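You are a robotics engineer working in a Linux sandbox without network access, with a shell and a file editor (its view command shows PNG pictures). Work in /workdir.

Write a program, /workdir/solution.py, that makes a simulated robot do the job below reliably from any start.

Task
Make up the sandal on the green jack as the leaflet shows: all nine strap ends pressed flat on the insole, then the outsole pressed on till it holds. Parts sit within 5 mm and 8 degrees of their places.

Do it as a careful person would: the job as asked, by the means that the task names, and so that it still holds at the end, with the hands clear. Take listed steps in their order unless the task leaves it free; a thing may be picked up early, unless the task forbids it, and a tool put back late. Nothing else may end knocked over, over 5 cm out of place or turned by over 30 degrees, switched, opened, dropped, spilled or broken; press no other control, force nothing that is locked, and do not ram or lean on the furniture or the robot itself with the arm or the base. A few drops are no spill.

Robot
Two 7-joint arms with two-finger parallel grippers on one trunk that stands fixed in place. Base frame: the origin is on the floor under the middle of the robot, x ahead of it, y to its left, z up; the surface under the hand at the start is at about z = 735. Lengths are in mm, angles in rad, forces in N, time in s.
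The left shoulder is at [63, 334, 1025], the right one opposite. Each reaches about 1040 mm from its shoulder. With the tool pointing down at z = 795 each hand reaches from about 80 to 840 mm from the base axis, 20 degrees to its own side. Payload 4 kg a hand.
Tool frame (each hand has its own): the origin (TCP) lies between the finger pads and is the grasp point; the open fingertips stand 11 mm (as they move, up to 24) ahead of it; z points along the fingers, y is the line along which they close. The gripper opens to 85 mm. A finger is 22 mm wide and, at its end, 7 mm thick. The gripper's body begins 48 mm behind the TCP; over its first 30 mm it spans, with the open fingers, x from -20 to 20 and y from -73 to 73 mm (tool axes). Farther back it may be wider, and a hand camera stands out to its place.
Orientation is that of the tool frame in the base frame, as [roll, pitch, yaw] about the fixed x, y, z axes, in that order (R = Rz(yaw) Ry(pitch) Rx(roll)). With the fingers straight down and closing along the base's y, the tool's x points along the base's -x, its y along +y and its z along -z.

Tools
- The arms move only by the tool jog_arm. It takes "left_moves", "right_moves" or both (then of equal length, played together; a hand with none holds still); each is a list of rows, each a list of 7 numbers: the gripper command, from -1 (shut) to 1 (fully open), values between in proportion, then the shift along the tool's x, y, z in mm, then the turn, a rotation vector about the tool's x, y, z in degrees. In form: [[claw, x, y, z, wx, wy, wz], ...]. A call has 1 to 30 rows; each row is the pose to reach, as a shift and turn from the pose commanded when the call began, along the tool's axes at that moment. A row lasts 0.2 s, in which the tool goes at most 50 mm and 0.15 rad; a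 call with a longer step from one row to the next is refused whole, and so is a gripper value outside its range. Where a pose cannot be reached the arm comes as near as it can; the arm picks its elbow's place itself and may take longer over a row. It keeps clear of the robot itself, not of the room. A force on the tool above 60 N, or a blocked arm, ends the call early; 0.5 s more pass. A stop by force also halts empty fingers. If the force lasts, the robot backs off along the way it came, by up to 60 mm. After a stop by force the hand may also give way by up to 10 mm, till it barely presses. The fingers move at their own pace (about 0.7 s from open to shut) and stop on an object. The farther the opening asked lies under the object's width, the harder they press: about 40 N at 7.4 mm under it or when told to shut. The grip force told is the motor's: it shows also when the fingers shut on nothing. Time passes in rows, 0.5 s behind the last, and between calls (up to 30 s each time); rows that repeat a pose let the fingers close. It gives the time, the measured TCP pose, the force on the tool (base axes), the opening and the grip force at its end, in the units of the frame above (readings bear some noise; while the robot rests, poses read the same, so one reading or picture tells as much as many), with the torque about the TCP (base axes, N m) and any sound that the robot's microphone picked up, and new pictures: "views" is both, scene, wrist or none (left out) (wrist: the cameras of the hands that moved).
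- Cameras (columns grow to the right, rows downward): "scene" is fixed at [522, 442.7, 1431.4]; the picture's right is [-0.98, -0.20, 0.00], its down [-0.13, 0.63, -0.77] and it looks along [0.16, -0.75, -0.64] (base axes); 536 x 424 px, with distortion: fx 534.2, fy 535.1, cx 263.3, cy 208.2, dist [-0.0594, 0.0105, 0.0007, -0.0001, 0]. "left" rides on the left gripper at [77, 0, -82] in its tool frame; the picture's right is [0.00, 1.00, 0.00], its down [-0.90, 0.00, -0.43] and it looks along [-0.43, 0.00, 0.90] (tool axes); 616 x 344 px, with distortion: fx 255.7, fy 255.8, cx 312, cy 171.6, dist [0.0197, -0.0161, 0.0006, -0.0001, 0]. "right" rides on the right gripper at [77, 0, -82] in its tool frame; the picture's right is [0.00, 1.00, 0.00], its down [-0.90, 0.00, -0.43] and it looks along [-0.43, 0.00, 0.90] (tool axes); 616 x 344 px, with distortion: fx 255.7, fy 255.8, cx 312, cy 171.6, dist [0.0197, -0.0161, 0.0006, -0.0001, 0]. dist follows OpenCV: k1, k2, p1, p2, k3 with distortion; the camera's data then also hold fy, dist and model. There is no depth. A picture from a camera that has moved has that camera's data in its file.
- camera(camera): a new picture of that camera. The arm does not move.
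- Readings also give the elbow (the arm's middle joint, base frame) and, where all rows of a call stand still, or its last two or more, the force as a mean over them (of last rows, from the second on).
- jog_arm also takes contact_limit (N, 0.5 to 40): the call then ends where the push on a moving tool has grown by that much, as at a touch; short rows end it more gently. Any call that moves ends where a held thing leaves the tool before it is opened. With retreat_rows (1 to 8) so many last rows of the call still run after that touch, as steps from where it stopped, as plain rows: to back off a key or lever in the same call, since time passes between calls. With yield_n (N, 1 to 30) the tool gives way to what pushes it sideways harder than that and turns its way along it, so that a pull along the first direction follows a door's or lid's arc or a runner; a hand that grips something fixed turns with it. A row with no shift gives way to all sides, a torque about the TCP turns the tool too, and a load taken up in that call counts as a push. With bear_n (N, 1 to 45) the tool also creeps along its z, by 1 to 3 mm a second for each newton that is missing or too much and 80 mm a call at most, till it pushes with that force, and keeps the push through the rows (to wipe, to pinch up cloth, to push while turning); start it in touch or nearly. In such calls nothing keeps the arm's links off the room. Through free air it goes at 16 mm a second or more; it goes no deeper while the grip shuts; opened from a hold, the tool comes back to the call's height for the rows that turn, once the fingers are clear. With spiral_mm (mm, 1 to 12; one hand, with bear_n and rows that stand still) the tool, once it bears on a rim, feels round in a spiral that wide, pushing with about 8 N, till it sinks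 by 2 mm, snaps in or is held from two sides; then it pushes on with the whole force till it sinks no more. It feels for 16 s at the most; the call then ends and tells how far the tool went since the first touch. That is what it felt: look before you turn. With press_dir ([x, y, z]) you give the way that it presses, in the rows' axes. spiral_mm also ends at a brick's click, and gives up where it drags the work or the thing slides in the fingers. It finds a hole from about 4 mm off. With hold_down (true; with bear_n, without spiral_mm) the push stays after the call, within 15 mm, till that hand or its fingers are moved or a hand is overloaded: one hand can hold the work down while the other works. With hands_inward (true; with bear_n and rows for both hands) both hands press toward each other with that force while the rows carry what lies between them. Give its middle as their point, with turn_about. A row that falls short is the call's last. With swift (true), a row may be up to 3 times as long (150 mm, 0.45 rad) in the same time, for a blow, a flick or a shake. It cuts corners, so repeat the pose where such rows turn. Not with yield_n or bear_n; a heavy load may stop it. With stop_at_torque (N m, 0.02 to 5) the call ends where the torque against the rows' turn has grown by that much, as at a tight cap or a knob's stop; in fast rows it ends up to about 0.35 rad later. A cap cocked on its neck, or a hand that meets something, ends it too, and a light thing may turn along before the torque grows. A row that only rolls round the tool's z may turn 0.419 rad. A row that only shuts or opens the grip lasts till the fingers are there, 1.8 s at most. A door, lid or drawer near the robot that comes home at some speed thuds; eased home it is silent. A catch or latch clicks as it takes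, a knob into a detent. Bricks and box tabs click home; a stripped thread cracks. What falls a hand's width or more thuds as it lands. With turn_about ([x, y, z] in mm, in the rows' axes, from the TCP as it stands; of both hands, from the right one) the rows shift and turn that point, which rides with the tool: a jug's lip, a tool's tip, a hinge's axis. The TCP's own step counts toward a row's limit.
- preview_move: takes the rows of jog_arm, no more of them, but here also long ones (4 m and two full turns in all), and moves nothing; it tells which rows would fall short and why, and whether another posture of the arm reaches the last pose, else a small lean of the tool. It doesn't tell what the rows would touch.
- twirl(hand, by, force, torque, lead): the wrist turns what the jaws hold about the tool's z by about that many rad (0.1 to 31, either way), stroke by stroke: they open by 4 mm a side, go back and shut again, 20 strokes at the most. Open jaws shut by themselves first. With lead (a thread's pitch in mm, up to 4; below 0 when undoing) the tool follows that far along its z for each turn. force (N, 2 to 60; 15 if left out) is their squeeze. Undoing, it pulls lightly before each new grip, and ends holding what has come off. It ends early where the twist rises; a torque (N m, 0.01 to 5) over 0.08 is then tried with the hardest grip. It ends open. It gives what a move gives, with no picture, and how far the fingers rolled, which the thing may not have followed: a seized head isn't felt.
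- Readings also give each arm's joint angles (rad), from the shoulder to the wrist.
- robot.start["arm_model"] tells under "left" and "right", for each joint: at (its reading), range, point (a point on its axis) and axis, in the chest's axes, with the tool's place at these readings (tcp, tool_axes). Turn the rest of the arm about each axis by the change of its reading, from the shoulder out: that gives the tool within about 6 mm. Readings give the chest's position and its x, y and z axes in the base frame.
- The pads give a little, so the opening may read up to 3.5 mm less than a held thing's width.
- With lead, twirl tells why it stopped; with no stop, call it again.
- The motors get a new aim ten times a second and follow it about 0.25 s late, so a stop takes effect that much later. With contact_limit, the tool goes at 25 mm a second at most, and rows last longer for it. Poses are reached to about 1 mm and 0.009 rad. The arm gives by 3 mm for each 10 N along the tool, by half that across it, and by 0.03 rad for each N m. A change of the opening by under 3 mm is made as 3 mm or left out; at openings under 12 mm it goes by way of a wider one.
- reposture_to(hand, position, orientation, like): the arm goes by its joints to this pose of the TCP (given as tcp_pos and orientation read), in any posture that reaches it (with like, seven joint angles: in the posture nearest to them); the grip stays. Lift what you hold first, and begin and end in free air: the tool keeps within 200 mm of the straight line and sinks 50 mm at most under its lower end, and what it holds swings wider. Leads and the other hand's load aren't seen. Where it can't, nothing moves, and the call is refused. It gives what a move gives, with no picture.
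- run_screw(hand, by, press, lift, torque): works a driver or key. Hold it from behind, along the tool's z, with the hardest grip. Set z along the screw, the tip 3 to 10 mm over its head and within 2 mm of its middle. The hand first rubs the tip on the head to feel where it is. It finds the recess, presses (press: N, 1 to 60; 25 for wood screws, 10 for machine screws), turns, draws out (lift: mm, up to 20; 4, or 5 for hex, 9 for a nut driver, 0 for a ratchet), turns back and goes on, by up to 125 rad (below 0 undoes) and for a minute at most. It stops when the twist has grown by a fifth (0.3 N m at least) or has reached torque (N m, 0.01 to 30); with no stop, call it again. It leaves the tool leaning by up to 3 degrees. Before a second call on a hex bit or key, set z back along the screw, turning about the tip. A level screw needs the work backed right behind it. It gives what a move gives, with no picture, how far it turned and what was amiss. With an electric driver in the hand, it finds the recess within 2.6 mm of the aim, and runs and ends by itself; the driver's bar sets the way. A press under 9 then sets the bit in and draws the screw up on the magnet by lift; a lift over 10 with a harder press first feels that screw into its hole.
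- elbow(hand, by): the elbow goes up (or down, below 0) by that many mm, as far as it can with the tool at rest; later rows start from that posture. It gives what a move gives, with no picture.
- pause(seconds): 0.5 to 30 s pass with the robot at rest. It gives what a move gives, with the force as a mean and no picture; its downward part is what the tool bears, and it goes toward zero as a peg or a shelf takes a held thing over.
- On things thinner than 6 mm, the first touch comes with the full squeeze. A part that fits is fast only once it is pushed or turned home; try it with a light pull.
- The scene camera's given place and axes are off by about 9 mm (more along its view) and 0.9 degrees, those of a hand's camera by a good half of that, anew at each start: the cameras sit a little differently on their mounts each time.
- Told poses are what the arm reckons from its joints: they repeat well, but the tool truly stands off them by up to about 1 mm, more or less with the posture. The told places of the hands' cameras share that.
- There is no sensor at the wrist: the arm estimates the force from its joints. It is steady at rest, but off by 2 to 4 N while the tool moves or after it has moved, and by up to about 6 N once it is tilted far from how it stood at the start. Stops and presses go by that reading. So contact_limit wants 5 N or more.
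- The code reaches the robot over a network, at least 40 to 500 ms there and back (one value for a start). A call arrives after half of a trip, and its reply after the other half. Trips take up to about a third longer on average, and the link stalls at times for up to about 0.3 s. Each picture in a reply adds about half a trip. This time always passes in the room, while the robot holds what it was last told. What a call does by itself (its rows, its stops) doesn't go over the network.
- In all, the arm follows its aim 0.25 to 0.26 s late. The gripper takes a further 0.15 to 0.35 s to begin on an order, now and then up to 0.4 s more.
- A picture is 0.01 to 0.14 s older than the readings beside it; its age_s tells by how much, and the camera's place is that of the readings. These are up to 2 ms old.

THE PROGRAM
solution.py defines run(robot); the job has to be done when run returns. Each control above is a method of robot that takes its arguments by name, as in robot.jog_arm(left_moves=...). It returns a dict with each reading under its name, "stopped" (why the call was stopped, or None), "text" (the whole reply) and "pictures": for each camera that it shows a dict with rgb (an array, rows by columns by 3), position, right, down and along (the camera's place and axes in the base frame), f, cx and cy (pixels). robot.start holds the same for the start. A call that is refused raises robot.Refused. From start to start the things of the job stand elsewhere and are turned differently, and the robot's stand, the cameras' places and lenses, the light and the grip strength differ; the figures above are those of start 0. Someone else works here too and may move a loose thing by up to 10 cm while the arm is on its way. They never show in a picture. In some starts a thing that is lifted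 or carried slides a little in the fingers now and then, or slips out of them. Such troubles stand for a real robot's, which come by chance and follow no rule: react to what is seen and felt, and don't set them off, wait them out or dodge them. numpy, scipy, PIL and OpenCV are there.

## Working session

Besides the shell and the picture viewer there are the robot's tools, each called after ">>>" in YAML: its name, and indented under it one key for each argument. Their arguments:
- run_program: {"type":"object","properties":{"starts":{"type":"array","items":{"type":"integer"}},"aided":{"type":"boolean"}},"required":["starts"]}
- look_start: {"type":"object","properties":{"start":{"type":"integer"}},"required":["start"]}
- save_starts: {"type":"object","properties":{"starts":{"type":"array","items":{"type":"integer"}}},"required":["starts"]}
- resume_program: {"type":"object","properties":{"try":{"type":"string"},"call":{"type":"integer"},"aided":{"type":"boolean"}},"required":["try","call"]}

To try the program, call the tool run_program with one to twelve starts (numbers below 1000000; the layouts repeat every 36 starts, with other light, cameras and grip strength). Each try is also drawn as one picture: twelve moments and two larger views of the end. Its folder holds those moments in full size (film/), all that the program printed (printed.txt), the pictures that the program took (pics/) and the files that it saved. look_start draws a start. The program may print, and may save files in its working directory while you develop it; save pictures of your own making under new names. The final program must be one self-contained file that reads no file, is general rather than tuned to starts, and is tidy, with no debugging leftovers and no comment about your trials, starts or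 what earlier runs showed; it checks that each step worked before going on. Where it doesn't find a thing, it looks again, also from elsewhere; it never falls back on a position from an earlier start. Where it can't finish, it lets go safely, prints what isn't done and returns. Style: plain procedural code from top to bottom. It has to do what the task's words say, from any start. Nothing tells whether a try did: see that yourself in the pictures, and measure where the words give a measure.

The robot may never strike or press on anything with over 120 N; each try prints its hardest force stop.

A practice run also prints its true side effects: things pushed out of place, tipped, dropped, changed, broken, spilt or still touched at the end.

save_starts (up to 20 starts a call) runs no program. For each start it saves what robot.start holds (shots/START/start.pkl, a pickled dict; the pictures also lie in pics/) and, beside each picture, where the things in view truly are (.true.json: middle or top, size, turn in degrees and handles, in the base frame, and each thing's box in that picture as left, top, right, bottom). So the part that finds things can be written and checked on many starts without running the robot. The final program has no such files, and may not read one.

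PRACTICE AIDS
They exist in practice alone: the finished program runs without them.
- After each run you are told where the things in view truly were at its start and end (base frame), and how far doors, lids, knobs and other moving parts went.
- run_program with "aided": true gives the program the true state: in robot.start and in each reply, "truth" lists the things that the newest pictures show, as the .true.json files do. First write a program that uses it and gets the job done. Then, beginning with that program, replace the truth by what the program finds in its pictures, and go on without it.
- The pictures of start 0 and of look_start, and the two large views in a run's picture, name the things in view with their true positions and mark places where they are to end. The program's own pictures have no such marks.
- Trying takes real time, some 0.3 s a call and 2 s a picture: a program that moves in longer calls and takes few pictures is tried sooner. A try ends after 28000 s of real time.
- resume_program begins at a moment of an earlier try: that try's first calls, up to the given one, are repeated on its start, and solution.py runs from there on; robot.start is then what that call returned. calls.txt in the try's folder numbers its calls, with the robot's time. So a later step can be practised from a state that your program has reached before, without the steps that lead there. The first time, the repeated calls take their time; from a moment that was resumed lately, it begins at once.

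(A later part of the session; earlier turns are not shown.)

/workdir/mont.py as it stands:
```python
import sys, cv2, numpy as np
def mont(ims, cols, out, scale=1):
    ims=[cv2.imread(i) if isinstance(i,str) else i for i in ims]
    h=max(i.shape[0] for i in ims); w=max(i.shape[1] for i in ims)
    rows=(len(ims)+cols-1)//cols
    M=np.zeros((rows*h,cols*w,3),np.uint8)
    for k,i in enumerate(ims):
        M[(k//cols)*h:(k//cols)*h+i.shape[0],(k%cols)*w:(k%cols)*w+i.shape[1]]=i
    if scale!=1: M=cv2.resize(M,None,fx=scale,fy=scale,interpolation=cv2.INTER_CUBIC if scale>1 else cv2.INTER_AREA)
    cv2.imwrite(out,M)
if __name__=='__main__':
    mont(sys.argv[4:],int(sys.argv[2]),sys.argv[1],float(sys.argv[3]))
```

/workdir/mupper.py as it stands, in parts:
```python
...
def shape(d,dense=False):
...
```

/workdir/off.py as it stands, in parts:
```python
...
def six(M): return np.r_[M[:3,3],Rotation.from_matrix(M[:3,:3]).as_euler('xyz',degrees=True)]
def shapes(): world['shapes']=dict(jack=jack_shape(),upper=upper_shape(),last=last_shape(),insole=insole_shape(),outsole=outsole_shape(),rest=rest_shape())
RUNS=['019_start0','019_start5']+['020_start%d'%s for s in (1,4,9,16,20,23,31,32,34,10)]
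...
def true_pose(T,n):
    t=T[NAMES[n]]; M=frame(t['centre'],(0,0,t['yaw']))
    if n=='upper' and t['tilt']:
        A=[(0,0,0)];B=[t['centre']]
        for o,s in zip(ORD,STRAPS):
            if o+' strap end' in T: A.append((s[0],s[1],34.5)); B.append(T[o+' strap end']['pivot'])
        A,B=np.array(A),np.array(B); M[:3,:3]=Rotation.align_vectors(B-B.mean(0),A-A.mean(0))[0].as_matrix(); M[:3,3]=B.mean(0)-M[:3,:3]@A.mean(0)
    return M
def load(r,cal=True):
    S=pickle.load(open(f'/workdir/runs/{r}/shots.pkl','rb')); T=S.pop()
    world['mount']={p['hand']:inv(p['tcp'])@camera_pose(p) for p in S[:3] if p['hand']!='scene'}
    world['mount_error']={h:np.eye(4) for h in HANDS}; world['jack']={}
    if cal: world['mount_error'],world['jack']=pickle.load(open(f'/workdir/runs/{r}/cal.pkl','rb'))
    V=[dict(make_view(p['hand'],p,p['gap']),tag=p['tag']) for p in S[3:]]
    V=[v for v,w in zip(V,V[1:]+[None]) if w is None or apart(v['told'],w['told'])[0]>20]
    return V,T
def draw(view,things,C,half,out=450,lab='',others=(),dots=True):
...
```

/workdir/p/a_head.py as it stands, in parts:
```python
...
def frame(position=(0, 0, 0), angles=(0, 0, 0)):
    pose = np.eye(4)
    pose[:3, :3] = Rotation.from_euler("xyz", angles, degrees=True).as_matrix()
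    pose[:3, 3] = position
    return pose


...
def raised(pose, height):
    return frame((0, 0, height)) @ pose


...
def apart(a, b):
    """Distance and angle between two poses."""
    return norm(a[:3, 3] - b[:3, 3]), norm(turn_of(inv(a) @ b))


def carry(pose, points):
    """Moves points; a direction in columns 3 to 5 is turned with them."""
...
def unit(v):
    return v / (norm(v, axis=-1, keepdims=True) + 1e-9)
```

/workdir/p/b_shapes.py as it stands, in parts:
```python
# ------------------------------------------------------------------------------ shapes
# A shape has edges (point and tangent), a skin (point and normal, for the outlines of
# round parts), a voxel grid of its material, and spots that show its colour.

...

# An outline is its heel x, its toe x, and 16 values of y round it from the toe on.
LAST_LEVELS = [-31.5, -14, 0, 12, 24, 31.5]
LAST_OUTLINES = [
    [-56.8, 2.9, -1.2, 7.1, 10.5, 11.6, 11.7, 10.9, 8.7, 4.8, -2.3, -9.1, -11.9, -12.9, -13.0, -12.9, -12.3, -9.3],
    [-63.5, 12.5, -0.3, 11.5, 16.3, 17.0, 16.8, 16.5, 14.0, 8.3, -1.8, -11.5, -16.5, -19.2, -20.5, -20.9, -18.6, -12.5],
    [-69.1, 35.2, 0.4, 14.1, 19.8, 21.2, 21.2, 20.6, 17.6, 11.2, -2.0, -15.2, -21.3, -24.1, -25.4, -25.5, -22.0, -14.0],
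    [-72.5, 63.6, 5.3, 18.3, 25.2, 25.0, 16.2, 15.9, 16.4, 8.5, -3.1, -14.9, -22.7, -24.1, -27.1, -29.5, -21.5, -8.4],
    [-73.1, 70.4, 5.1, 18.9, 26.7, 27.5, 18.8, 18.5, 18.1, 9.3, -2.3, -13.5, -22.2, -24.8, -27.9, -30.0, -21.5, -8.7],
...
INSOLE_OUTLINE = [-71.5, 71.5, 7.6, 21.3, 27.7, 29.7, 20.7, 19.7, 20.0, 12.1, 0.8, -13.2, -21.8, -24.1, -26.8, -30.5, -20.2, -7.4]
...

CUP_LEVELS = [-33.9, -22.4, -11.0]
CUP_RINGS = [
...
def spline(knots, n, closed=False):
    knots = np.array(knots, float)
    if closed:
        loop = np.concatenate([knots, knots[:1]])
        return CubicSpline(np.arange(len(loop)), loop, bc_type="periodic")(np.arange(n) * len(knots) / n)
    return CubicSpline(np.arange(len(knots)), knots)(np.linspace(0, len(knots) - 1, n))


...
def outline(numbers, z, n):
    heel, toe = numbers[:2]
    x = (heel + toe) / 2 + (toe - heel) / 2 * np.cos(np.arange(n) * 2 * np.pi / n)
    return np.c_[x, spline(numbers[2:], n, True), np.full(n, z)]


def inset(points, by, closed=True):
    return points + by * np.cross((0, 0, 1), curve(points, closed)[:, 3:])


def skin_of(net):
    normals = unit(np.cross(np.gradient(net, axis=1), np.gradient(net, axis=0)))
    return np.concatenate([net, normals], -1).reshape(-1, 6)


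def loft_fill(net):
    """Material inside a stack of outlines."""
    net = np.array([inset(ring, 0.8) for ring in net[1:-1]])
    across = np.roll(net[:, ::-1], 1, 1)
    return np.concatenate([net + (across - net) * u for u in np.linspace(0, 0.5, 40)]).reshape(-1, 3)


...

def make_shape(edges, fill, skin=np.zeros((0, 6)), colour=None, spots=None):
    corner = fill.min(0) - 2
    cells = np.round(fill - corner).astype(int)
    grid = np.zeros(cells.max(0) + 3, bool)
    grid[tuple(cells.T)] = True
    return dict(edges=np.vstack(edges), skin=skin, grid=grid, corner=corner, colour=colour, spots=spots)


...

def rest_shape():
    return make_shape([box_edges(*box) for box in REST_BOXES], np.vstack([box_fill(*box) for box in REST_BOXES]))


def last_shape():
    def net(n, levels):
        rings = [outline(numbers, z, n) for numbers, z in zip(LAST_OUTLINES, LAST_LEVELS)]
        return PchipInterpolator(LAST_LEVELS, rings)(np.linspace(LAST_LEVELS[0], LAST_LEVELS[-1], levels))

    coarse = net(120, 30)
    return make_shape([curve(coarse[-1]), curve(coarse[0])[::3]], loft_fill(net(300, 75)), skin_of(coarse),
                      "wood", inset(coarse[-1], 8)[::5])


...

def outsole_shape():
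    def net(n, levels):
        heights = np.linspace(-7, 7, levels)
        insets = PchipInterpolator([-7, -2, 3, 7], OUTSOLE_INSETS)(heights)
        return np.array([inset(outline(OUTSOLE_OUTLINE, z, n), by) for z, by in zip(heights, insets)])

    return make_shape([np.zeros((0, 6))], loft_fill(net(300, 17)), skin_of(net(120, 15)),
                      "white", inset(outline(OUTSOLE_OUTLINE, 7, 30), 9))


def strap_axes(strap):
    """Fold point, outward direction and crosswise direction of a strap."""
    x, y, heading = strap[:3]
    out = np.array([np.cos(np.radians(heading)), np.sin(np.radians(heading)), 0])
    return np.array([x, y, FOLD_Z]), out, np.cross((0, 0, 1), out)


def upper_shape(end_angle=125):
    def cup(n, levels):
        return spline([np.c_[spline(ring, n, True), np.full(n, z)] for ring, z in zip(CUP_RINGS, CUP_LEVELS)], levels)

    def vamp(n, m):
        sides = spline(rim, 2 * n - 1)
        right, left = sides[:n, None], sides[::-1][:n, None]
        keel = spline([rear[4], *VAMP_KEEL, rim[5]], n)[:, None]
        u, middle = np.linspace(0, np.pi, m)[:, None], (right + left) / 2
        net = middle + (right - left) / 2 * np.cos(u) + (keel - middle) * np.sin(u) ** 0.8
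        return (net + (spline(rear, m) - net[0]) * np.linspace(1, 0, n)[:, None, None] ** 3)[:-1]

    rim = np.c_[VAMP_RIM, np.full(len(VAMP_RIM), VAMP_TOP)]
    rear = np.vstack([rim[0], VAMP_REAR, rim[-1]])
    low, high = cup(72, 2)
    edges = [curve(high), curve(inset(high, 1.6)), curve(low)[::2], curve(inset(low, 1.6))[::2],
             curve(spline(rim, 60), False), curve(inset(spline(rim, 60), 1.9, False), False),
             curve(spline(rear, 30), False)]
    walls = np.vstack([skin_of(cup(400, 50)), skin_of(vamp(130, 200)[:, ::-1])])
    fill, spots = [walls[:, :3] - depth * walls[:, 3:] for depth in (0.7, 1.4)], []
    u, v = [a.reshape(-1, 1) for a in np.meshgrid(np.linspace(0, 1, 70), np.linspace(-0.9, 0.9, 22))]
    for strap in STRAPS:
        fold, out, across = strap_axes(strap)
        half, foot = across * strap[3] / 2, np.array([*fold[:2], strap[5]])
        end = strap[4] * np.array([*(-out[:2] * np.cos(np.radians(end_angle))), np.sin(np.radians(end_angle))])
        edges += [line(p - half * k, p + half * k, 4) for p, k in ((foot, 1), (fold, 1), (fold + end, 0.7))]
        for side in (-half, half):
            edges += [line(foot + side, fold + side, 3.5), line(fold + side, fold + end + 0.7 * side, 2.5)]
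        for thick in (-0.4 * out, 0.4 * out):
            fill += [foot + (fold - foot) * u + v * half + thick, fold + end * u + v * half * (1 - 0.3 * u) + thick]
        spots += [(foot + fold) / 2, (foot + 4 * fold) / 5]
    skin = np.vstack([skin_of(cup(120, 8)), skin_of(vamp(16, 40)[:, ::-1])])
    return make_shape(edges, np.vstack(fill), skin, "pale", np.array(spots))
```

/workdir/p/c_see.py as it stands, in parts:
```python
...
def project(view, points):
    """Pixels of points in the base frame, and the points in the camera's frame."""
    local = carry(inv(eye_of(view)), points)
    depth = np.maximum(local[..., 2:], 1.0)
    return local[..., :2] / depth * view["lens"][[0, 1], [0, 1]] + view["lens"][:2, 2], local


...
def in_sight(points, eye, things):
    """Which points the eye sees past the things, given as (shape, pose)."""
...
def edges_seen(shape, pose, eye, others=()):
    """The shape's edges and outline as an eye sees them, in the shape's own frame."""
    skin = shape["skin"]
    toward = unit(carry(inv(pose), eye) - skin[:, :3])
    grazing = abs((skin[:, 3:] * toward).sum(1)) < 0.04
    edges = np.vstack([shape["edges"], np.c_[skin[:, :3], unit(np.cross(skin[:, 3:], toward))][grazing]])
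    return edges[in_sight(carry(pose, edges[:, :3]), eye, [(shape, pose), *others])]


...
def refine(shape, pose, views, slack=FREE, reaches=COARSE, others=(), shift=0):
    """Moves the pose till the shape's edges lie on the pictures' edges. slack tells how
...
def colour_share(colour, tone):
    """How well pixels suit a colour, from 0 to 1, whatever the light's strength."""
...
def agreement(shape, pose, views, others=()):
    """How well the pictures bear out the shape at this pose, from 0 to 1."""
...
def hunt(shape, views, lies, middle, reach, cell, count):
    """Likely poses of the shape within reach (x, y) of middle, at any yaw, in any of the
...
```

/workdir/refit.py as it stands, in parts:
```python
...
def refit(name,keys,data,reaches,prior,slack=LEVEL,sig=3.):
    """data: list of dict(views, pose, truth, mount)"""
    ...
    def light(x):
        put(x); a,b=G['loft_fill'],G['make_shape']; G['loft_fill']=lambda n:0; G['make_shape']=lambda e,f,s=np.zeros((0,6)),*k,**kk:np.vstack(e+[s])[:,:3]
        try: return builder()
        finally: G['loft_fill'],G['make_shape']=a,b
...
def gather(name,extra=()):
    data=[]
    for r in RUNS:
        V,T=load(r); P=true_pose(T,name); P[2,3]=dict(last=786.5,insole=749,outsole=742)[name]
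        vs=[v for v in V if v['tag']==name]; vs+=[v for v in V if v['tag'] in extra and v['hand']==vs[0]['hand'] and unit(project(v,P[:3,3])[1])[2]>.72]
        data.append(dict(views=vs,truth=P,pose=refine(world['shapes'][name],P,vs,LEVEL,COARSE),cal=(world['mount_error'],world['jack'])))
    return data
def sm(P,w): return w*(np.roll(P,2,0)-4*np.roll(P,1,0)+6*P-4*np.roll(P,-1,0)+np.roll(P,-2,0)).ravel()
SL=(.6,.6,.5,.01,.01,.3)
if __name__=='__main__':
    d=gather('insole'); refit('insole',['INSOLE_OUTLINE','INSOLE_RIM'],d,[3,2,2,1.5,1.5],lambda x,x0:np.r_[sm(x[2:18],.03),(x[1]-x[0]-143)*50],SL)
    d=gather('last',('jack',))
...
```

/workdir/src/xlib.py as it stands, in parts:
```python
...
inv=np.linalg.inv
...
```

View /workdir/v/a.png

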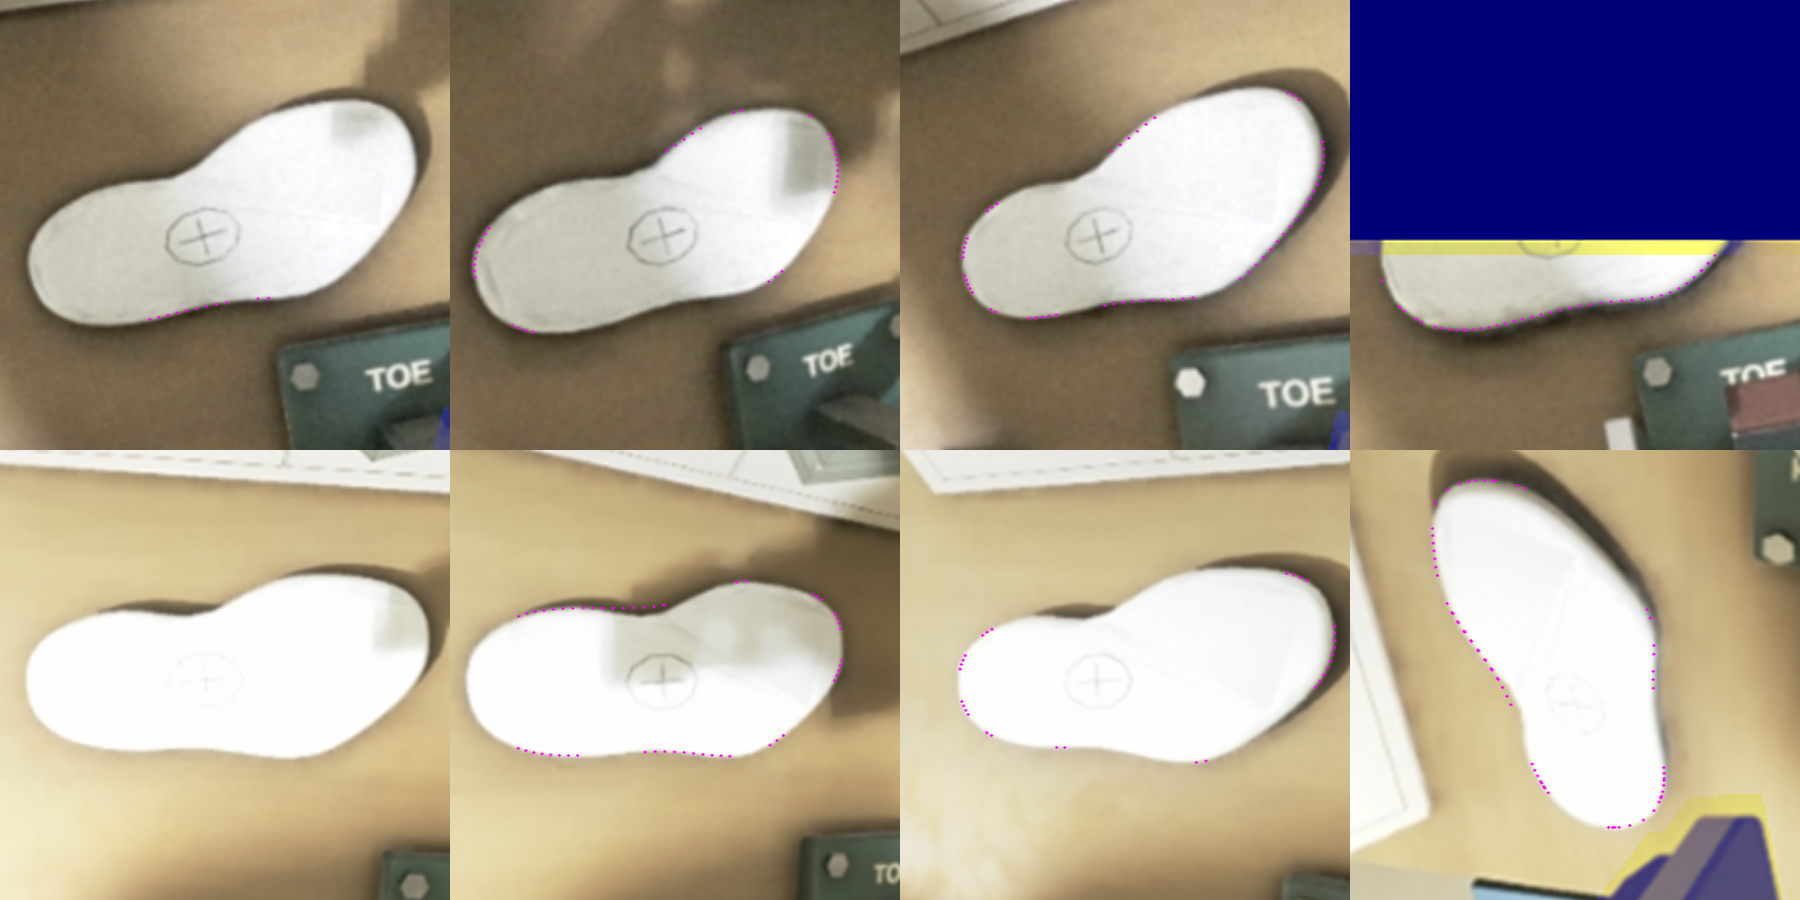

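```bash
cd /workdir && python - <<'E'
import re
s=open('p/b_shapes.py').read()
s=s.replace("""    return np.concatenate([net, normals], -1).reshape(-1, 6)
""","""    return np.concatenate([net, normals], -1)


def mesh_lines(net):
    \"\"\"Pairs of neighbouring points of a net, with their normals.\"\"\"
    skin = skin_of(net)
    return np.concatenate([np.stack(pair, 2).reshape(-1, 2, 6)
                           for pair in ((skin[1:], skin[:-1]), (skin[::2, 1:], skin[::2, :-1]))])
""")
s=s.replace("skin=np.zeros((0, 6))","skin=np.zeros((0, 2, 6))").replace("loft_fill(net(300, 75)), skin_of(coarse)","loft_fill(net(300, 75)), mesh_lines(coarse)").replace("skin_of(net(120, 15))","mesh_lines(net(120, 9))")
s=s.replace("walls = np.vstack([skin_of(cup(400, 50)), skin_of(vamp(130, 200)[:, ::-1])])","walls = np.vstack([*skin_of(cup(400, 50)), *skin_of(vamp(130, 200)[:, ::-1])])")
s=s.replace("skin = np.vstack([skin_of(cup(120, 8)), skin_of(vamp(16, 40)[:, ::-1])])","skin = np.vstack([mesh_lines(cup(60, 10)), mesh_lines(vamp(20, 24)[:, ::-1])])")
s=s.replace("a skin (point and normal, for the outlines of\n# round parts)","a skin (mesh lines with normals, for the outlines of\n# round parts)")
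s=re.sub(r"LAST_OUTLINES = \[.*?\]\]\n","LAST_OUTLINES = [\n"+",\n".join("    "+str(r) for r in [[-56.6, 3.6, -1.4, 6.6, 10.2, 11.8, 11.7, 11.1, 9.4, 5.5, -1.5, -8.3, -11.5, -12.8, -13.0, -12.8, -12.1, -9.1], [-63.7, 13.3, -0.2, 11.4, 16.3, 18.1, 18.4, 17.7, 14.5, 9.1, -0.6, -10.5, -16.2, -19.2, -20.3, -20.8, -18.5, -12.3], [-69.1, 36.5, 0.7, 14.5, 20.7, 22.3, 21.9, 21.9, 19.0, 12.4, -0.4, -13.7, -20.8, -24.1, -25.2, -25.4, -22.0, -13.8], [-72.3, 65.5, 6.3, 19.5, 26.0, 26.5, 17.4, 17.4, 19.5, 11.9, -1.0, -13.4, -21.3, -23.2, -26.4, -29.4, -21.8, -8.1], [-72.1, 72.1, 6.3, 20.6, 27.7, 29.2, 20.5, 19.9, 19.9, 11.7, -0.7, -13.1, -21.5, -23.7, -26.4, -28.7, -20.5, -8.3], [-68.8, 68.9, 5.7, 20.3, 24.7, 28.2, 19.5, 18.8, 18.5, 10.5, -1.2, -11.4, -18.7, -21.0, -23.7, -28.4, -19.7, -7.5]])+"]\n",s,1,re.S)
s=re.sub(r"INSOLE_OUTLINE = .*\nINSOLE_RIM = .*\nOUTSOLE_OUTLINE = .*\nOUTSOLE_INSETS = .*\n","""INSOLE_OUTLINE = [-71.3, 71.7, 6.8, 20.9, 26.9, 29.4, 20.3, 19.9, 20.0, 12.0, 0.0, -12.7, -20.5, -23.0, -25.6, -29.7, -19.7, -7.1]
INSOLE_RIM = [0.2, 11.9]
OUTSOLE_OUTLINE = [-75.5, 75.5, 7.6, 23.2, 30.6, 33.6, 26.2, 25.1, 23.8, 14.7, 0.7, -13.8, -23.1, -26.1, -29.0, -33.0, -21.8, -8.2]
OUTSOLE_INSETS = [5.0, 0.5, 0.0, 4.0]
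""",s,1)
open('p/b_shapes.py','w').write(s)
s=open('p/c_see.py').read()
a=s.index('    skin = shape["skin"]'); b=s.index('    return edges[in_sight(')
s=s[:a]+'''    skin, local = shape["skin"], carry(inv(pose), eye)
    facing = (skin[..., 3:] * (local - skin[..., :3])).sum(2)
    turning = facing[:, 0] * facing[:, 1] < 0
    share = abs(facing[turning, ::-1]) / abs(facing[turning]).sum(1, keepdims=True)
    rim = (skin[turning] * share[..., None]).sum(1)
    edges = np.vstack([shape["edges"], np.c_[rim[:, :3], unit(np.cross(rim[:, 3:], local - rim[:, :3]))]])
'''+s[b:]
open('p/c_see.py','w').write(s)
s=open('refit.py').read()
s=s.replace("np.vstack(e+[s])[:,:3]","np.vstack(e+[s.reshape(-1,6)])[:,:3]")
s=s.replace("    d=gather('insole')","    #d=gather('insole')")
open('refit.py','w').write(s)
E
export OMP_NUM_THREADS=1 OPENBLAS_NUM_THREADS=1; time python refit.py
```

```text
3 0.714; 3 0.696; 2 0.555; 2 0.551; 2 0.548; 1.5 0.464; 1.5 0.459; 
[[-0.2  1.3 -0.9 -0.  -0.5  0.7 -0.1  0.4 -1.6 -0.   0.3  0.8]
 [-0.7  0.7  0.4 -0.5 -0.  -0.5 -0.2  0.1  0.3  0.   0.5  0.4]
 [-0.1 -0.3 -0.3 -0.2  0.2 -0.7  0.3 -0.1  0.3  0.2  0.3  0.3]]
LAST_OUTLINES = [[-56.4, 3.8, -1.4, 6.4, 9.8, 11.6, 11.7, 11.3, 9.7, 5.6, -1.5, -8.3, -11.5, -12.8, -12.9, -12.6, -11.9, -8.9], [-63.7, 13.5, -0.1, 11.4, 16.2, 18.2, 18.8, 17.9, 14.5, 9.2, -0.4, -10.5, -16.4, -19.2, -20.0, -20.6, -18.3, -12.1], [-69.2, 36.6, 0.9, 14.5, 20.9, 22.5, 21.9, 22.3, 19.3, 12.4, -0.2, -13.3, -20.5, -24.0, -25.0, -25.2, -21.8, -13.6], [-72.2, 65.7, 6.8, 19.9, 26.0, 26.9, 17.7, 17.6, 19.9, 12.3, -0.6, -13.1, -20.9, -22.9, -26.0, -29.3, -21.9, -7.8], [-71.9, 72.1, 6.8, 21.1, 27.7, 29.6, 20.9, 20.2, 20.0, 12.3, -0.5, -13.6, -21.3, -23.9, -25.9, -27.8, -19.9, -8.2], [-69.2, 69.1, 6.8, 20.6, 24.7, 27.3, 19.4, 18.5, 17.1, 10.1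, -0.7, -10.7, -18.4, -20.6, -23.5, -28.2, -19.4, -7.1]]
4 0.697; 3 0.5; 3 0.481; 2 0.422; 2 0.421; 1.5 0.381; 1.5 0.38; 
[[-0.2 -1.1  0.2 -0.7 -0.5  0.3  0.   0.2  1.3  0.3  0.   0.2]
 [ 0.2 -0.  -0.7 -0.2 -0.3  0.3  0.5  0.2  0.3  0.  -0.  -0.4]
 [ 0.3 -0.   0.3 -0.  -0.3 -0.2  0.2 -0.1  0.1  0.2 -0.  -0.3]]
OUTSOLE_OUTLINE = [-75.6, 75.4, 7.4, 23.3, 30.7, 33.7, 25.2, 24.8, 23.8, 14.7, 0.8, -13.9, -23.2, -26.2, -29.1, -32.9, -22.0, -8.6]
OUTSOLE_INSETS = [9.9, 1.8, -0.1, 2.1]<stdin>:17: DeprecationWarning: 'count' is passed as positional argument
<stdin>:18: DeprecationWarning: 'count' is passed as positional argument

real	0m11.380s
user	0m11.761s
sys	0m1.263s
```

View /workdir/v/a.png

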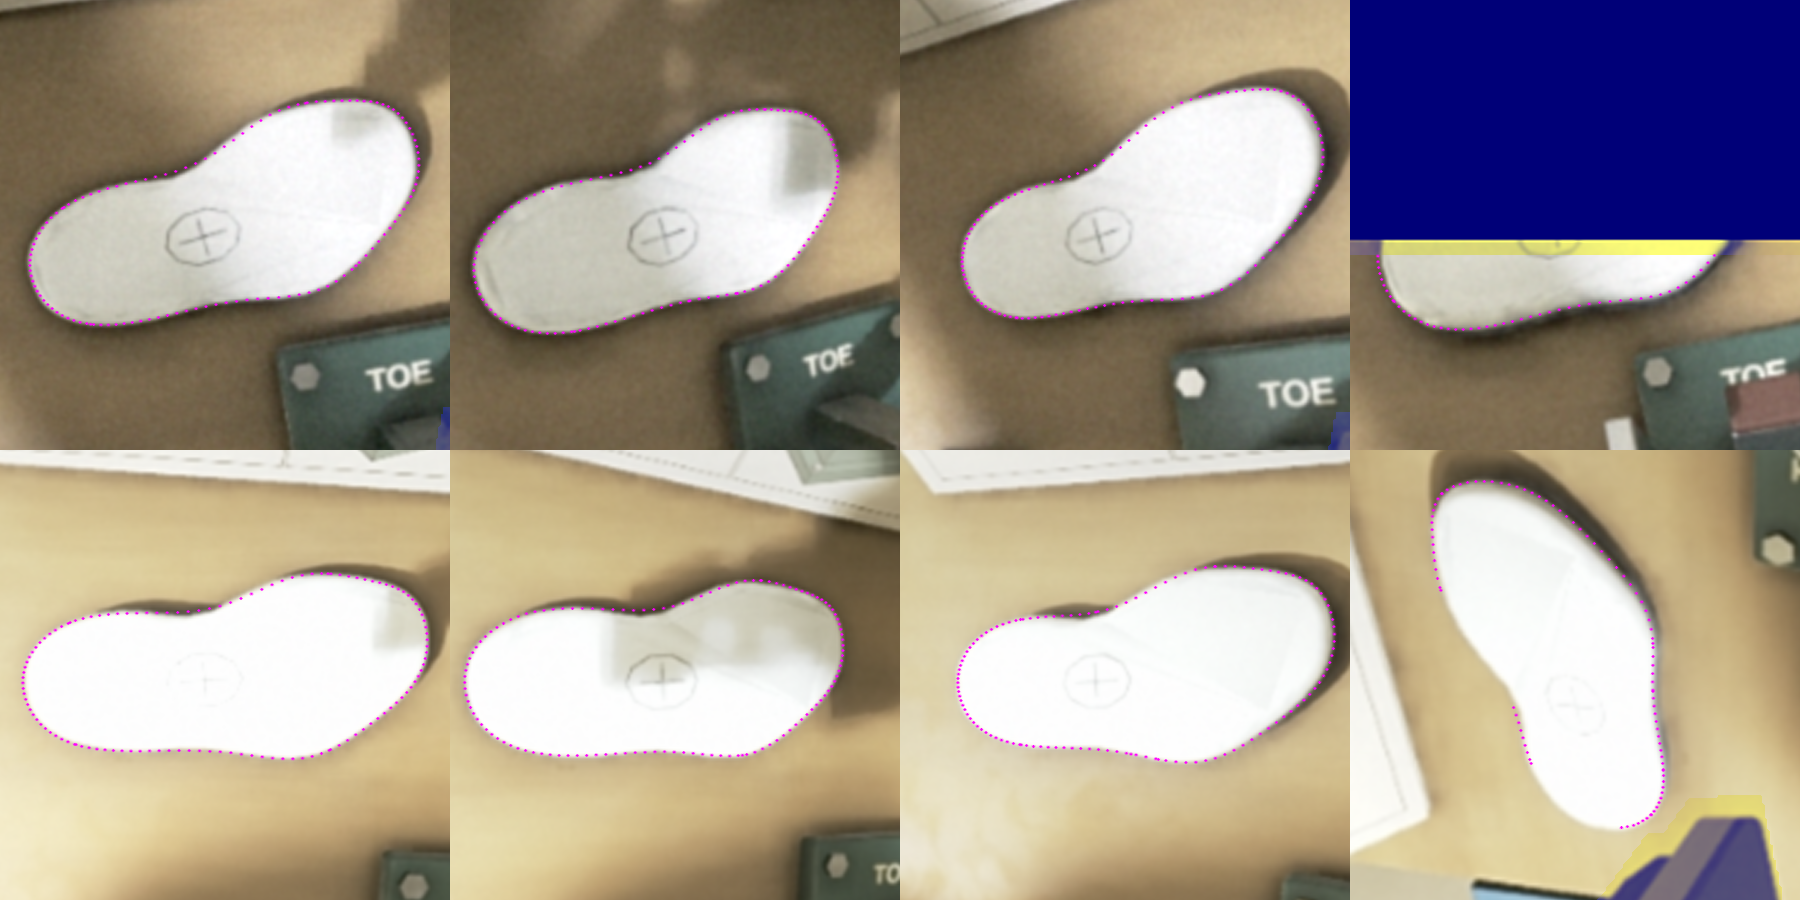

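```bash
cd /workdir && python - <<'E'
import re
from off import *
y=spline(INSOLE_OUTLINE[2:],32,True).round(1).tolist()
s=open('p/b_shapes.py').read()
a=s.index('# An outline is'); b=s.index('CUP_LEVELS')
s=s[:a]+f'''# An outline is its heel x, its toe x, and values of y round it from the toe on.
SOLE = {[-71.5,71.5]+y}
LAST_LEVELS = [-31.5, -14, 0, 12, 24, 31.5]
LAST_CONE = [
    [-56.4, 3.8, -1.4, 6.4, 9.8, 11.6, 11.7, 11.3, 9.7, 5.6, -1.5, -8.3, -11.5, -12.8, -12.9, -12.6, -11.9, -8.9],
    [-63.7, 13.5, -0.1, 11.4, 16.2, 18.2, 18.8, 17.9, 14.5, 9.2, -0.4, -10.5, -16.4, -19.2, -20.0, -20.6, -18.3, -12.1],
    [-69.2, 36.6, 0.9, 14.5, 20.9, 22.5, 21.9, 22.3, 19.3, 12.4, -0.2, -13.3, -20.5, -24.0, -25.0, -25.2, -21.8, -13.6],
    [-72.2, 65.7, 6.8, 19.9, 26.0, 26.9, 17.7, 17.6, 19.9, 12.3, -0.6, -13.1, -20.9, -22.9, -26.0, -29.3, -21.9, -7.8]]
LAST_INSETS = [-0.5, 2.2]
INSOLE_RIM = [0.2, 11.9]
OUTSOLE_LEVELS = [-7, -6.9, -3, 0, 3, 5.5, 6.9, 7]
OUTSOLE_INSETS = [10, 5, -1.5, -3.7, -4, -3, -1, 5]
OUTSOLE_CROSS = [-12.0, 0.0, 13.0]

'''+s[b:]
s=s.replace("""        rings = [outline(numbers, z, n) for numbers, z in zip(LAST_OUTLINES, LAST_LEVELS)]
""","""        rings = [outline(numbers, z, n) for numbers, z in zip(LAST_CONE, LAST_LEVELS)]
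        rings += [inset(outline(SOLE, z, n), by) for by, z in zip(LAST_INSETS, LAST_LEVELS[4:])]
""").replace("INSOLE_OUTLINE","SOLE")
a=s.index('def outsole_shape'); b=s.index('def strap_axes')
s=s[:a]+'''def outsole_shape():
    def net(n, levels):
        return np.array([inset(outline(SOLE, z, n), np.interp(z, OUTSOLE_LEVELS, OUTSOLE_INSETS)) for z in levels])

    return make_shape([np.zeros((0, 6))], loft_fill(net(300, np.linspace(-7, 7, 17))),
                      mesh_lines(net(120, OUTSOLE_LEVELS)), "white", inset(outline(SOLE, 7, 30), 5))


'''+s[b:]
a=s.index('def rest_shape'); b=s.index('def last_shape'); s=s[:a]+s[b:]
s=re.sub(r"REST_BOXES.*\n","",s)
open('p/b_shapes.py','w').write(s)
o=open('off.py').read().replace(",rest=rest_shape()",""); open('off.py','w').write(o)
E
cat > t.py <<'E'
from refit import *
d=gather('insole'); refit('insole',['SOLE','INSOLE_RIM'],d,[3,2,2,1.5,1.5],lambda x,x0:np.r_[sm(x[2:34],.3),(x[1]-x[0]-143)*50],SL)
d=gather('last',('jack',))
def pr(x,x0):
    D=(x-x0)[:72].reshape(4,18); return np.concatenate([sm(P[2:],.3) for P in D]+[1.0*np.diff(D,1,axis=0).ravel()])
refit('last',['LAST_CONE','LAST_INSETS'],d,[2,2,1.5,1.5],pr,SL)
d=gather('outsole',('jack',)); refit('outsole',['OUTSOLE_INSETS'],d,[3,2,2,1.5,1.5],lambda x,x0:(x-x0)*2,SL)
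for n in ('insole','last','outsole'):
    E=[]
    for d in gather(n):
        world['mount_error'],world['jack']=d['cal']; F=refine(world['shapes'][n],d['pose'],d['views'],FREE,FINE); E.append(np.r_[six(inv(d['truth'])@F),100*agreement(world['shapes'][n],F,d['views'])])
    print(n,np.mean(E,0),np.std(E,0))
E
export OMP_NUM_THREADS=1 OPENBLAS_NUM_THREADS=1; time python t.py
```

```text
3 0.462; 2 0.333; 2 0.329; 1.5 0.304; 1.5 0.304; 
[[ 0.4 -0.3 -0.4  0.9 -0.3  0.1  0.2 -0.6 -0.5  0.5  0.2 -0.2]
 [-0.   1.1 -1.5  0.  -0.7 -0.1 -0.1  0.6 -0.3 -0.1  0.9  0.2]
 [-0.   0.3 -0.1  0.5  0.1 -0.6 -0.1 -0.2 -0.2 -0.4  0.3  0.6]]
SOLE = [-71.1, 71.9, 7.2, 14.9, 20.7, 24.7, 27.3, 29.0, 29.3, 26.2, 20.6, 18.2, 20.2, 21.4, 19.9, 16.9, 12.6, 6.8, -0.3, -7.5, -13.2, -17.4, -20.5, -22.5, -23.2, -23.6, -25.8, -28.9, -29.6, -26.0, -19.9, -13.4, -7.1, -0.5]
INSOLE_RIM = [0.3, 12.0]
2 0.575; 2 0.563; 1.5 0.48; 1.5 0.477; 
[[-0.2  1.5 -0.5  0.2 -0.5  0.9 -0.2  0.7 -1.5  0.2  0.1  1. ]
 [-0.9  0.5  0.2 -0.7 -0.4 -0.7 -0.2 -0.   0.3 -0.2  0.4  0.3]
 [-0.2 -0.6 -0.6 -0.4  0.2 -0.9  0.  -0.4  0.2 -0.   0.2  0.1]]
LAST_CONE = [[-56.4, 3.9, -1.5, 6.3, 9.8, 11.6, 11.7, 11.3, 9.8, 5.7, -1.6, -8.5, -11.8, -13.0, -12.9, -12.5, -11.8, -8.8], [-63.9, 13.9, -0.1, 11.5, 16.3, 18.3, 18.8, 17.8, 14.5, 9.3, -0.3, -10.8, -16.9, -19.5, -20.0, -20.5, -18.2, -12.0], [-69.4, 37.0, 0.9, 14.4, 21.0, 22.8, 21.9, 22.3, 19.3, 12.3, -0.2, -13.3, -20.5, -24.0, -25.0, -25.1, -21.6, -13.4], [-72.3, 66.4, 6.8, 20.0, 26.2, 27.2, 17.9, 17.6, 19.9, 12.4, -0.6, -13.1, -20.5, -22.7, -25.9, -29.1, -21.2, -7.5]]
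LAST_INSETS = [-0.5, 2.2]
3 0.423; 2 0.357; 2 0.357; 1.5 0.329; 1.5 0.329; 
[[-0.4 -1.5 -0.1 -1.  -0.8 -0.  -0.3 -0.1  1.  -0.  -0.4 -0.1]
 [ 0.7  0.4 -0.2  0.3  0.2  0.8  0.9  0.6  0.8  0.4  0.5  0.1]
 [ 0.2 -0.2  0.1 -0.2 -0.4 -0.4  0.1 -0.2 -0.1  0.1 -0.2 -0.5]]
OUTSOLE_INSETS = [10.0, 5.0, -1.0, -3.5, -3.9, -2.9, -1.0, 5.0]
insole [ 0.   0.  -0.2 -0.4 -0.   0.  85.9] [0.5 0.7 0.6 0.8 0.3 0.4 4. ]
last [ 0.  -0.3 -0.2 -0.3 -0.2 -0.3 65.4] [0.9 0.4 0.4 0.5 0.5 0.4 3.8]
outsole [-0.4  0.4  0.3  0.3 -0.  -0.1 89.4] [0.6 0.3 0.2 1.1 0.1 0.2 3. ]
real	0m19.782s
user	0m22.748s
sys	0m2.317s
```

```bash
cd /workdir && python - <<'E'
import re
s=open('p/b_shapes.py').read()
s=re.sub(r"SOLE = \[.*\n","""SOLE = [-71.3, 71.7, 7.2, 14.9, 20.7, 24.7, 27.3, 29.0, 29.3, 26.2, 20.6, 18.2, 20.2, 21.4, 19.9, 16.9, 12.6, 6.8,
        -0.3, -7.5, -13.2, -17.4, -20.5, -22.5, -23.2, -23.6, -25.8, -28.9, -29.6, -26.0, -19.9, -13.4, -7.1, -0.5]
""",s,count=1)
s=s.replace("INSOLE_RIM = [0.2, 11.9]","INSOLE_RIM = [0.3, 12.0]").replace("[10, 5, -1.5, -3.7, -4, -3, -1, 5]","[10, 5, -1, -3.5, -3.9, -2.9, -1, 5]")
open('p/b_shapes.py','w').write(s)
E
cat > t.py <<'E'
from off import *
sh=world['shapes']['upper']; ims=[]
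pts=np.vstack([sh['edges'][:,:3],sh['skin'][:,0,:3]])
for r in RUNS:
    V,T=load(r); P=true_pose(T,'upper'); cv=[v for v in V if v['tag']=='upper']; sv=[v for v in V if v['tag']=='survey']
    F=refine(sh,P,cv,FREE,COARSE); print(r,six(F),six(inv(P)@F),'low',round(carry(F,pts)[:,2].min()-735,1),round(agreement(sh,F,cv),2),round(agreement(sh,F,sv),2))
    ims.append(draw(cv[0],[(sh,F)],F[:3,3],90,450,lab=r[4:]))
mont(ims,4,'v/a.png')
E
export OMP_NUM_THREADS=1 OPENBLAS_NUM_THREADS=1; time python t.py
```

```text
019_start0 [ 568.   -37.9  769.2    0.2    0.1 -157.5] [-0.2  2.1  0.2  0.2  0.1 -0.5] low 0.3 0.62 0.53
019_start5 [531.7  35.4 765.8 -67.7   3.5  11. ] [-1.3 -0.7  0.2  0.6  0.4  0.1] low 1.2 0.53 0.52
020_start1 [ 732.9 -161.6  770.8  -25.    29.2 -117.4] [ 0.3 -1.1 -0.4 -0.5  0.1 -0.3] low 3.8 0.59 0.49
020_start4 [540.6 -60.1 770.1  22.8  27.9  27.5] [-0.3 -0.8  0.8  0.4  0.4  0. ] low 4.1 0.51 0.47
020_start9 [ 515.6 -135.4  766.2   55.3   19.9 -122. ] [ 0.1  0.   0.7  0.4 -0.3 -0. ] low 2.3 0.56 0.52
020_start16 [ 490.1  148.3  762.7   65.7    8.7 -129.3] [ 0.1 -0.1  0.  -0.5 -0.1  0. ] low 1.0 0.55 0.46
020_start20 [ 541.9 -225.1  769.8    0.5    0.4   -5.3] [-0.1 -0.1  0.8  0.5  0.4 -0.3] low 0.9 0.56 0.49
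020_start23 [533.6  24.4 765.   63.3  13.7 143.4] [ 0.1 -0.2  0.4 -0.2 -0.1 -0. ] low 1.9 0.54 0.49
020_start31 [471.2 -41.1 781.5  -0.1   0.3  20.1] [ 0.2 -0.2  0.5 -0.1  0.3  0.1] low 12.6 0.58 0.49
020_start32 [645.9  91.  769.2  -0.1   0.2  -2.1] [-0.1 -0.1  0.2 -0.1  0.2 -0.1] low 0.3 0.64 0.46
020_start34 [ 647.4 -132.3  781.3    0.2    0.5  -34.6] [-0.3 -0.6  0.3  0.2  0.5  0.4] low 12.3 0.54 0.46
020_start10 [ 437.7  -58.5  768.8   24.1   31.9 -136.5] [-0.2  0.  -0.1 -1.3  0.3 -1.1] low 3.8 0.53 0.45
real	0m5.579s
user	0m5.990s
sys	0m0.413s
```

View /workdir/v/a.png

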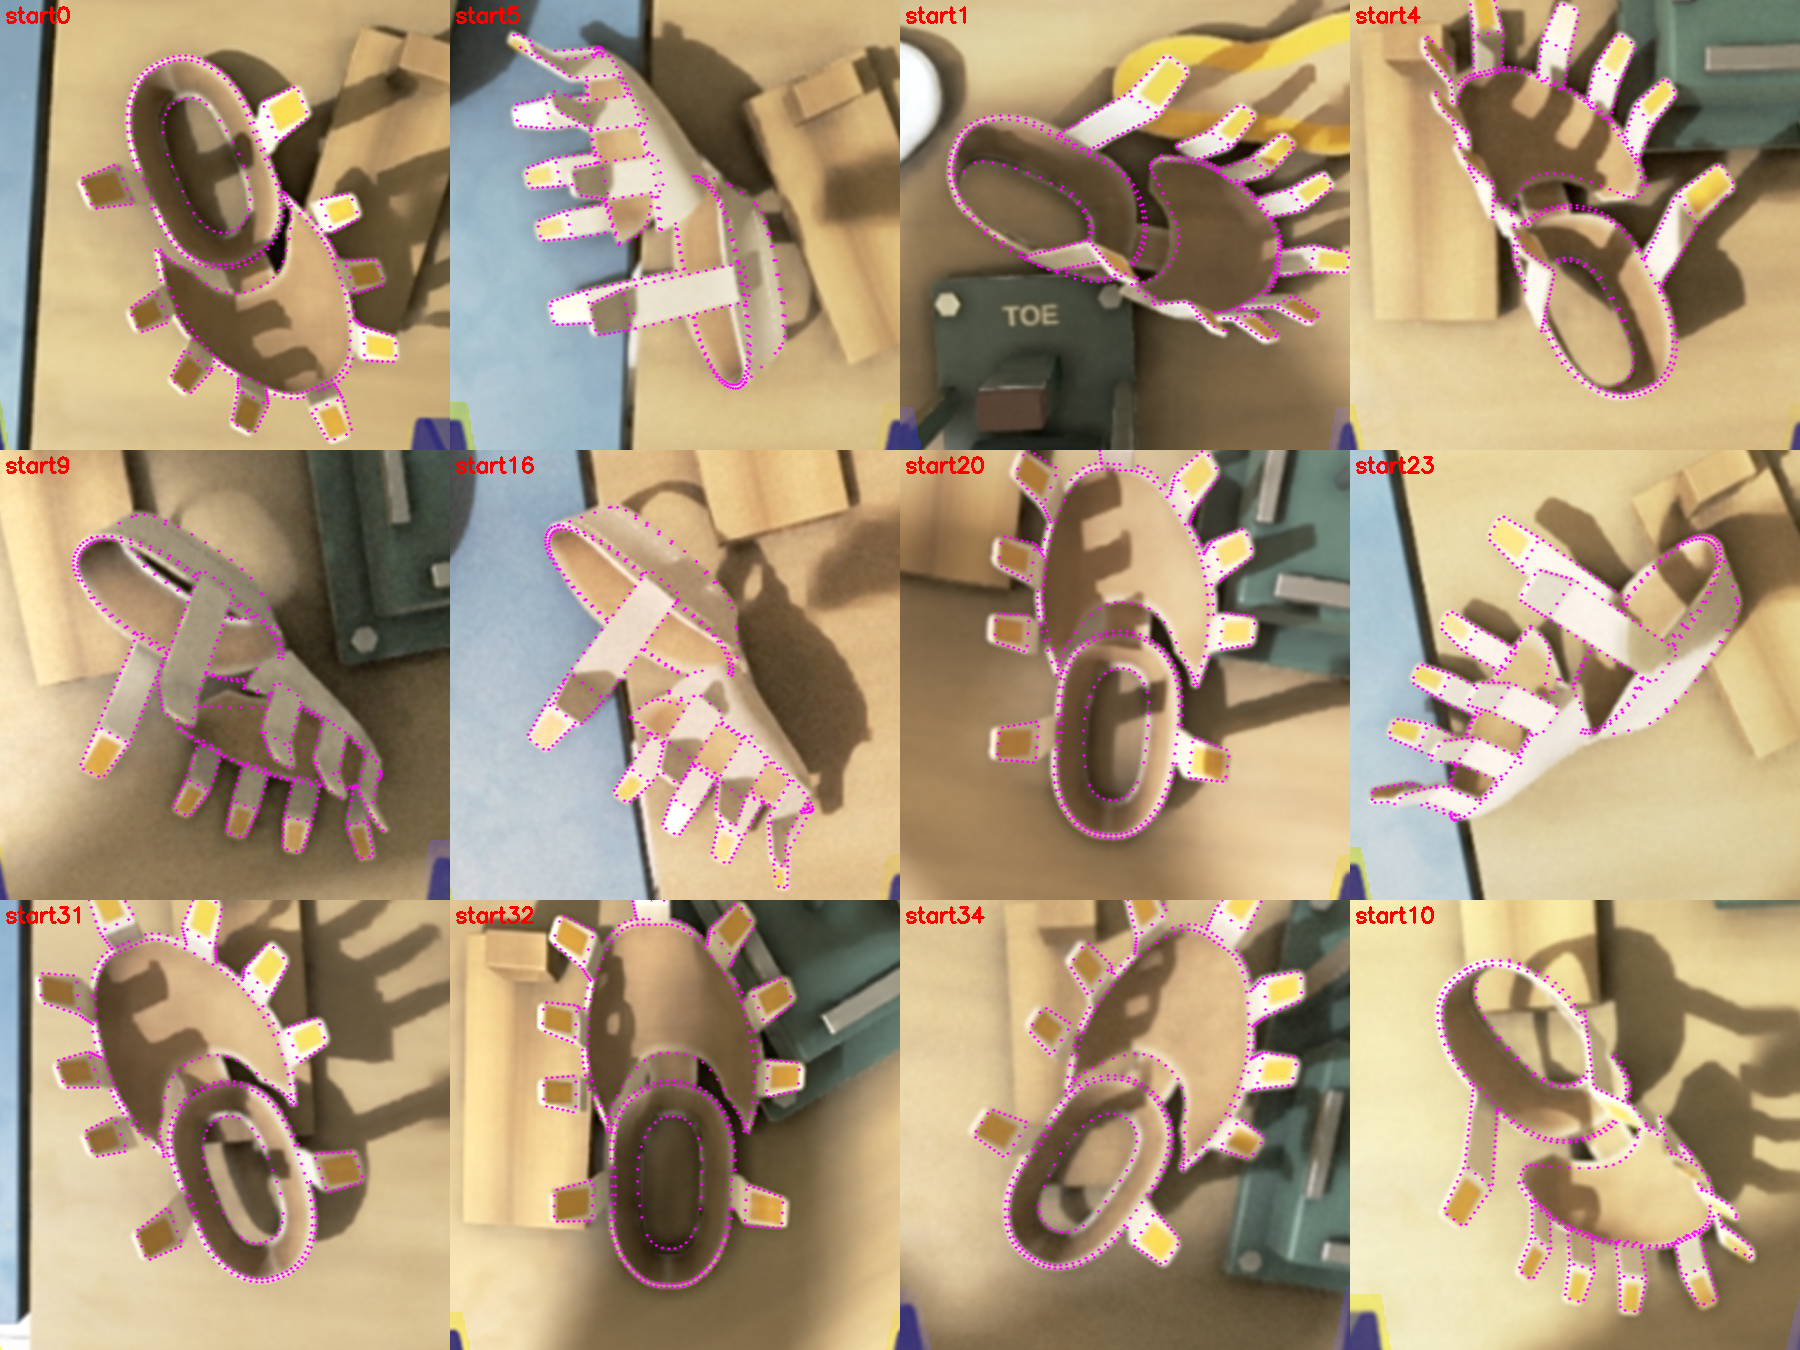

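```bash
cd /workdir && cat > t.py <<'E'
from off import *
sh=world['shapes']['upper']
pts=np.vstack([sh['edges'][:,:3],sh['skin'][:,0,:3]])
def lie(r,p,z=2):
    M=frame(angles=(r,p,0)); return raised(M,TABLE+z-carry(M,pts)[:,2].min())
L=[lie(0,0,1),lie(0,0,13)]+[lie(r,p) for r,p in [(-66,4),(-45,15),(-24,28),(0,32),(0,16),(24,28),(45,22),(64,10)]]
for r in RUNS:
    V,T=load(r); P=true_pose(T,'upper'); sv=[v for v in V if v['tag']=='survey']; t=time.time()
    C=hunt(sh,sv,L,(640,-100),(320,400),3,12); t1=time.time()-t
    rank=[k for k,c in enumerate(C) if apart(c,P)[0]<12 and apart(c,P)[1]<25]
    def near(c): return sorted(sv,key=lambda v:-unit(project(v,c[:3,3])[1])[2])[:4]
    C=[refine(sh,c,near(c),FREE,FINE) for c in C]; sc=np.array([agreement(sh,c,near(c)) for c in C]); k=sc.argmax()
    good=np.array([apart(c,P)[0]<6 and apart(c,P)[1]<6 for c in C])
    print(f"{r[4:]} rank {rank} best {k} {six(inv(P)@C[k])} {sc[k]:.2f} next {max(sc[~good],default=0):.2f} {t1:.1f}s {time.time()-t:.1f}s")
E
export OMP_NUM_THREADS=1 OPENBLAS_NUM_THREADS=1; time python t.py
```

```text
start0 rank [1] best 1 [ 0.2  1.2 -1.4  0.6  0.1 -0.2] 0.51 next 0.16 4.4s 5.5s
start5 rank [8] best 8 [-0.9 -0.8  0.9  0.6 -0.   0.6] 0.54 next 0.22 3.4s 4.2s
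start1 rank [2] best 2 [-0.2 -0.8 -4.   1.6 -0.7 -1.3] 0.45 next 0.22 3.3s 4.3s
start4 rank [6] best 6 [ 0.  -1.4 -1.5  0.4  0.5  0.6] 0.51 next 0.19 3.7s 4.7s
start9 rank [] best 10 [-112.    79.  -182.9  -72.4   44.1   12.2] 0.21 next 0.21 3.8s 4.5s
start16 rank [] best 0 [-110.   100.5 -250.9  -61.8   38.3   26.7] 0.19 next 0.19 3.3s 4.1s
start20 rank [0] best 0 [-0.9  1.1  0.6 -0.3  1.  -1.4] 0.53 next 0.17 3.4s 4.3s
start23 rank [] best 10 [-177.   -94.7   79.6  102.6   48.9 -152.5] 0.19 next 0.19 4.3s 5.4s
start31 rank [0] best 0 [ 0.1  0.2 -0.6  0.5 -0.1 -0.2] 0.50 next 0.31 3.6s 4.3s
start32 rank [0] best 0 [ 0.2 -0.7  0.4  0.3  0.   0.2] 0.45 next 0.25 3.5s 4.2s
start34 rank [2, 3] best 2 [-0.6 -1.5  0.4 -0.1  1.5 -0.2] 0.50 next 0.42 3.6s 4.4s
start10 rank [] best 0 [-186.    92.4 -169.4   39.6   -2.8 -122. ] 0.18 next 0.18 3.3s 4.1s
real	0m56.612s
user	0m56.934s
sys	0m0.616s
```

```bash
cd /workdir && cat > t.py <<'E'
from off import *
ims=[]
for r in [RUNS[i] for i in (1,4,5,7,11,10)]:
    V,T=load(r); P=true_pose(T,'upper'); sv=[v for v in V if v['tag']=='survey']
    v=sorted(sv,key=lambda v:-unit(project(v,P[:3,3])[1])[2])[0]
    t=v['tone']; im=np.clip((t[:,:,::-1]/12)**2-4,0,255).astype(np.uint8)
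    c=np.dstack([colour_share('pale',t),colour_share('white',t),colour_share('yellow',t)])
    ims+=[im,(c*255).astype(np.uint8)]
mont(ims,4,'v/a.png',.75)
E
export OMP_NUM_THREADS=1 OPENBLAS_NUM_THREADS=1; time python t.py
```

```text
real	0m1.690s
user	0m1.789s
sys	0m0.319s
```

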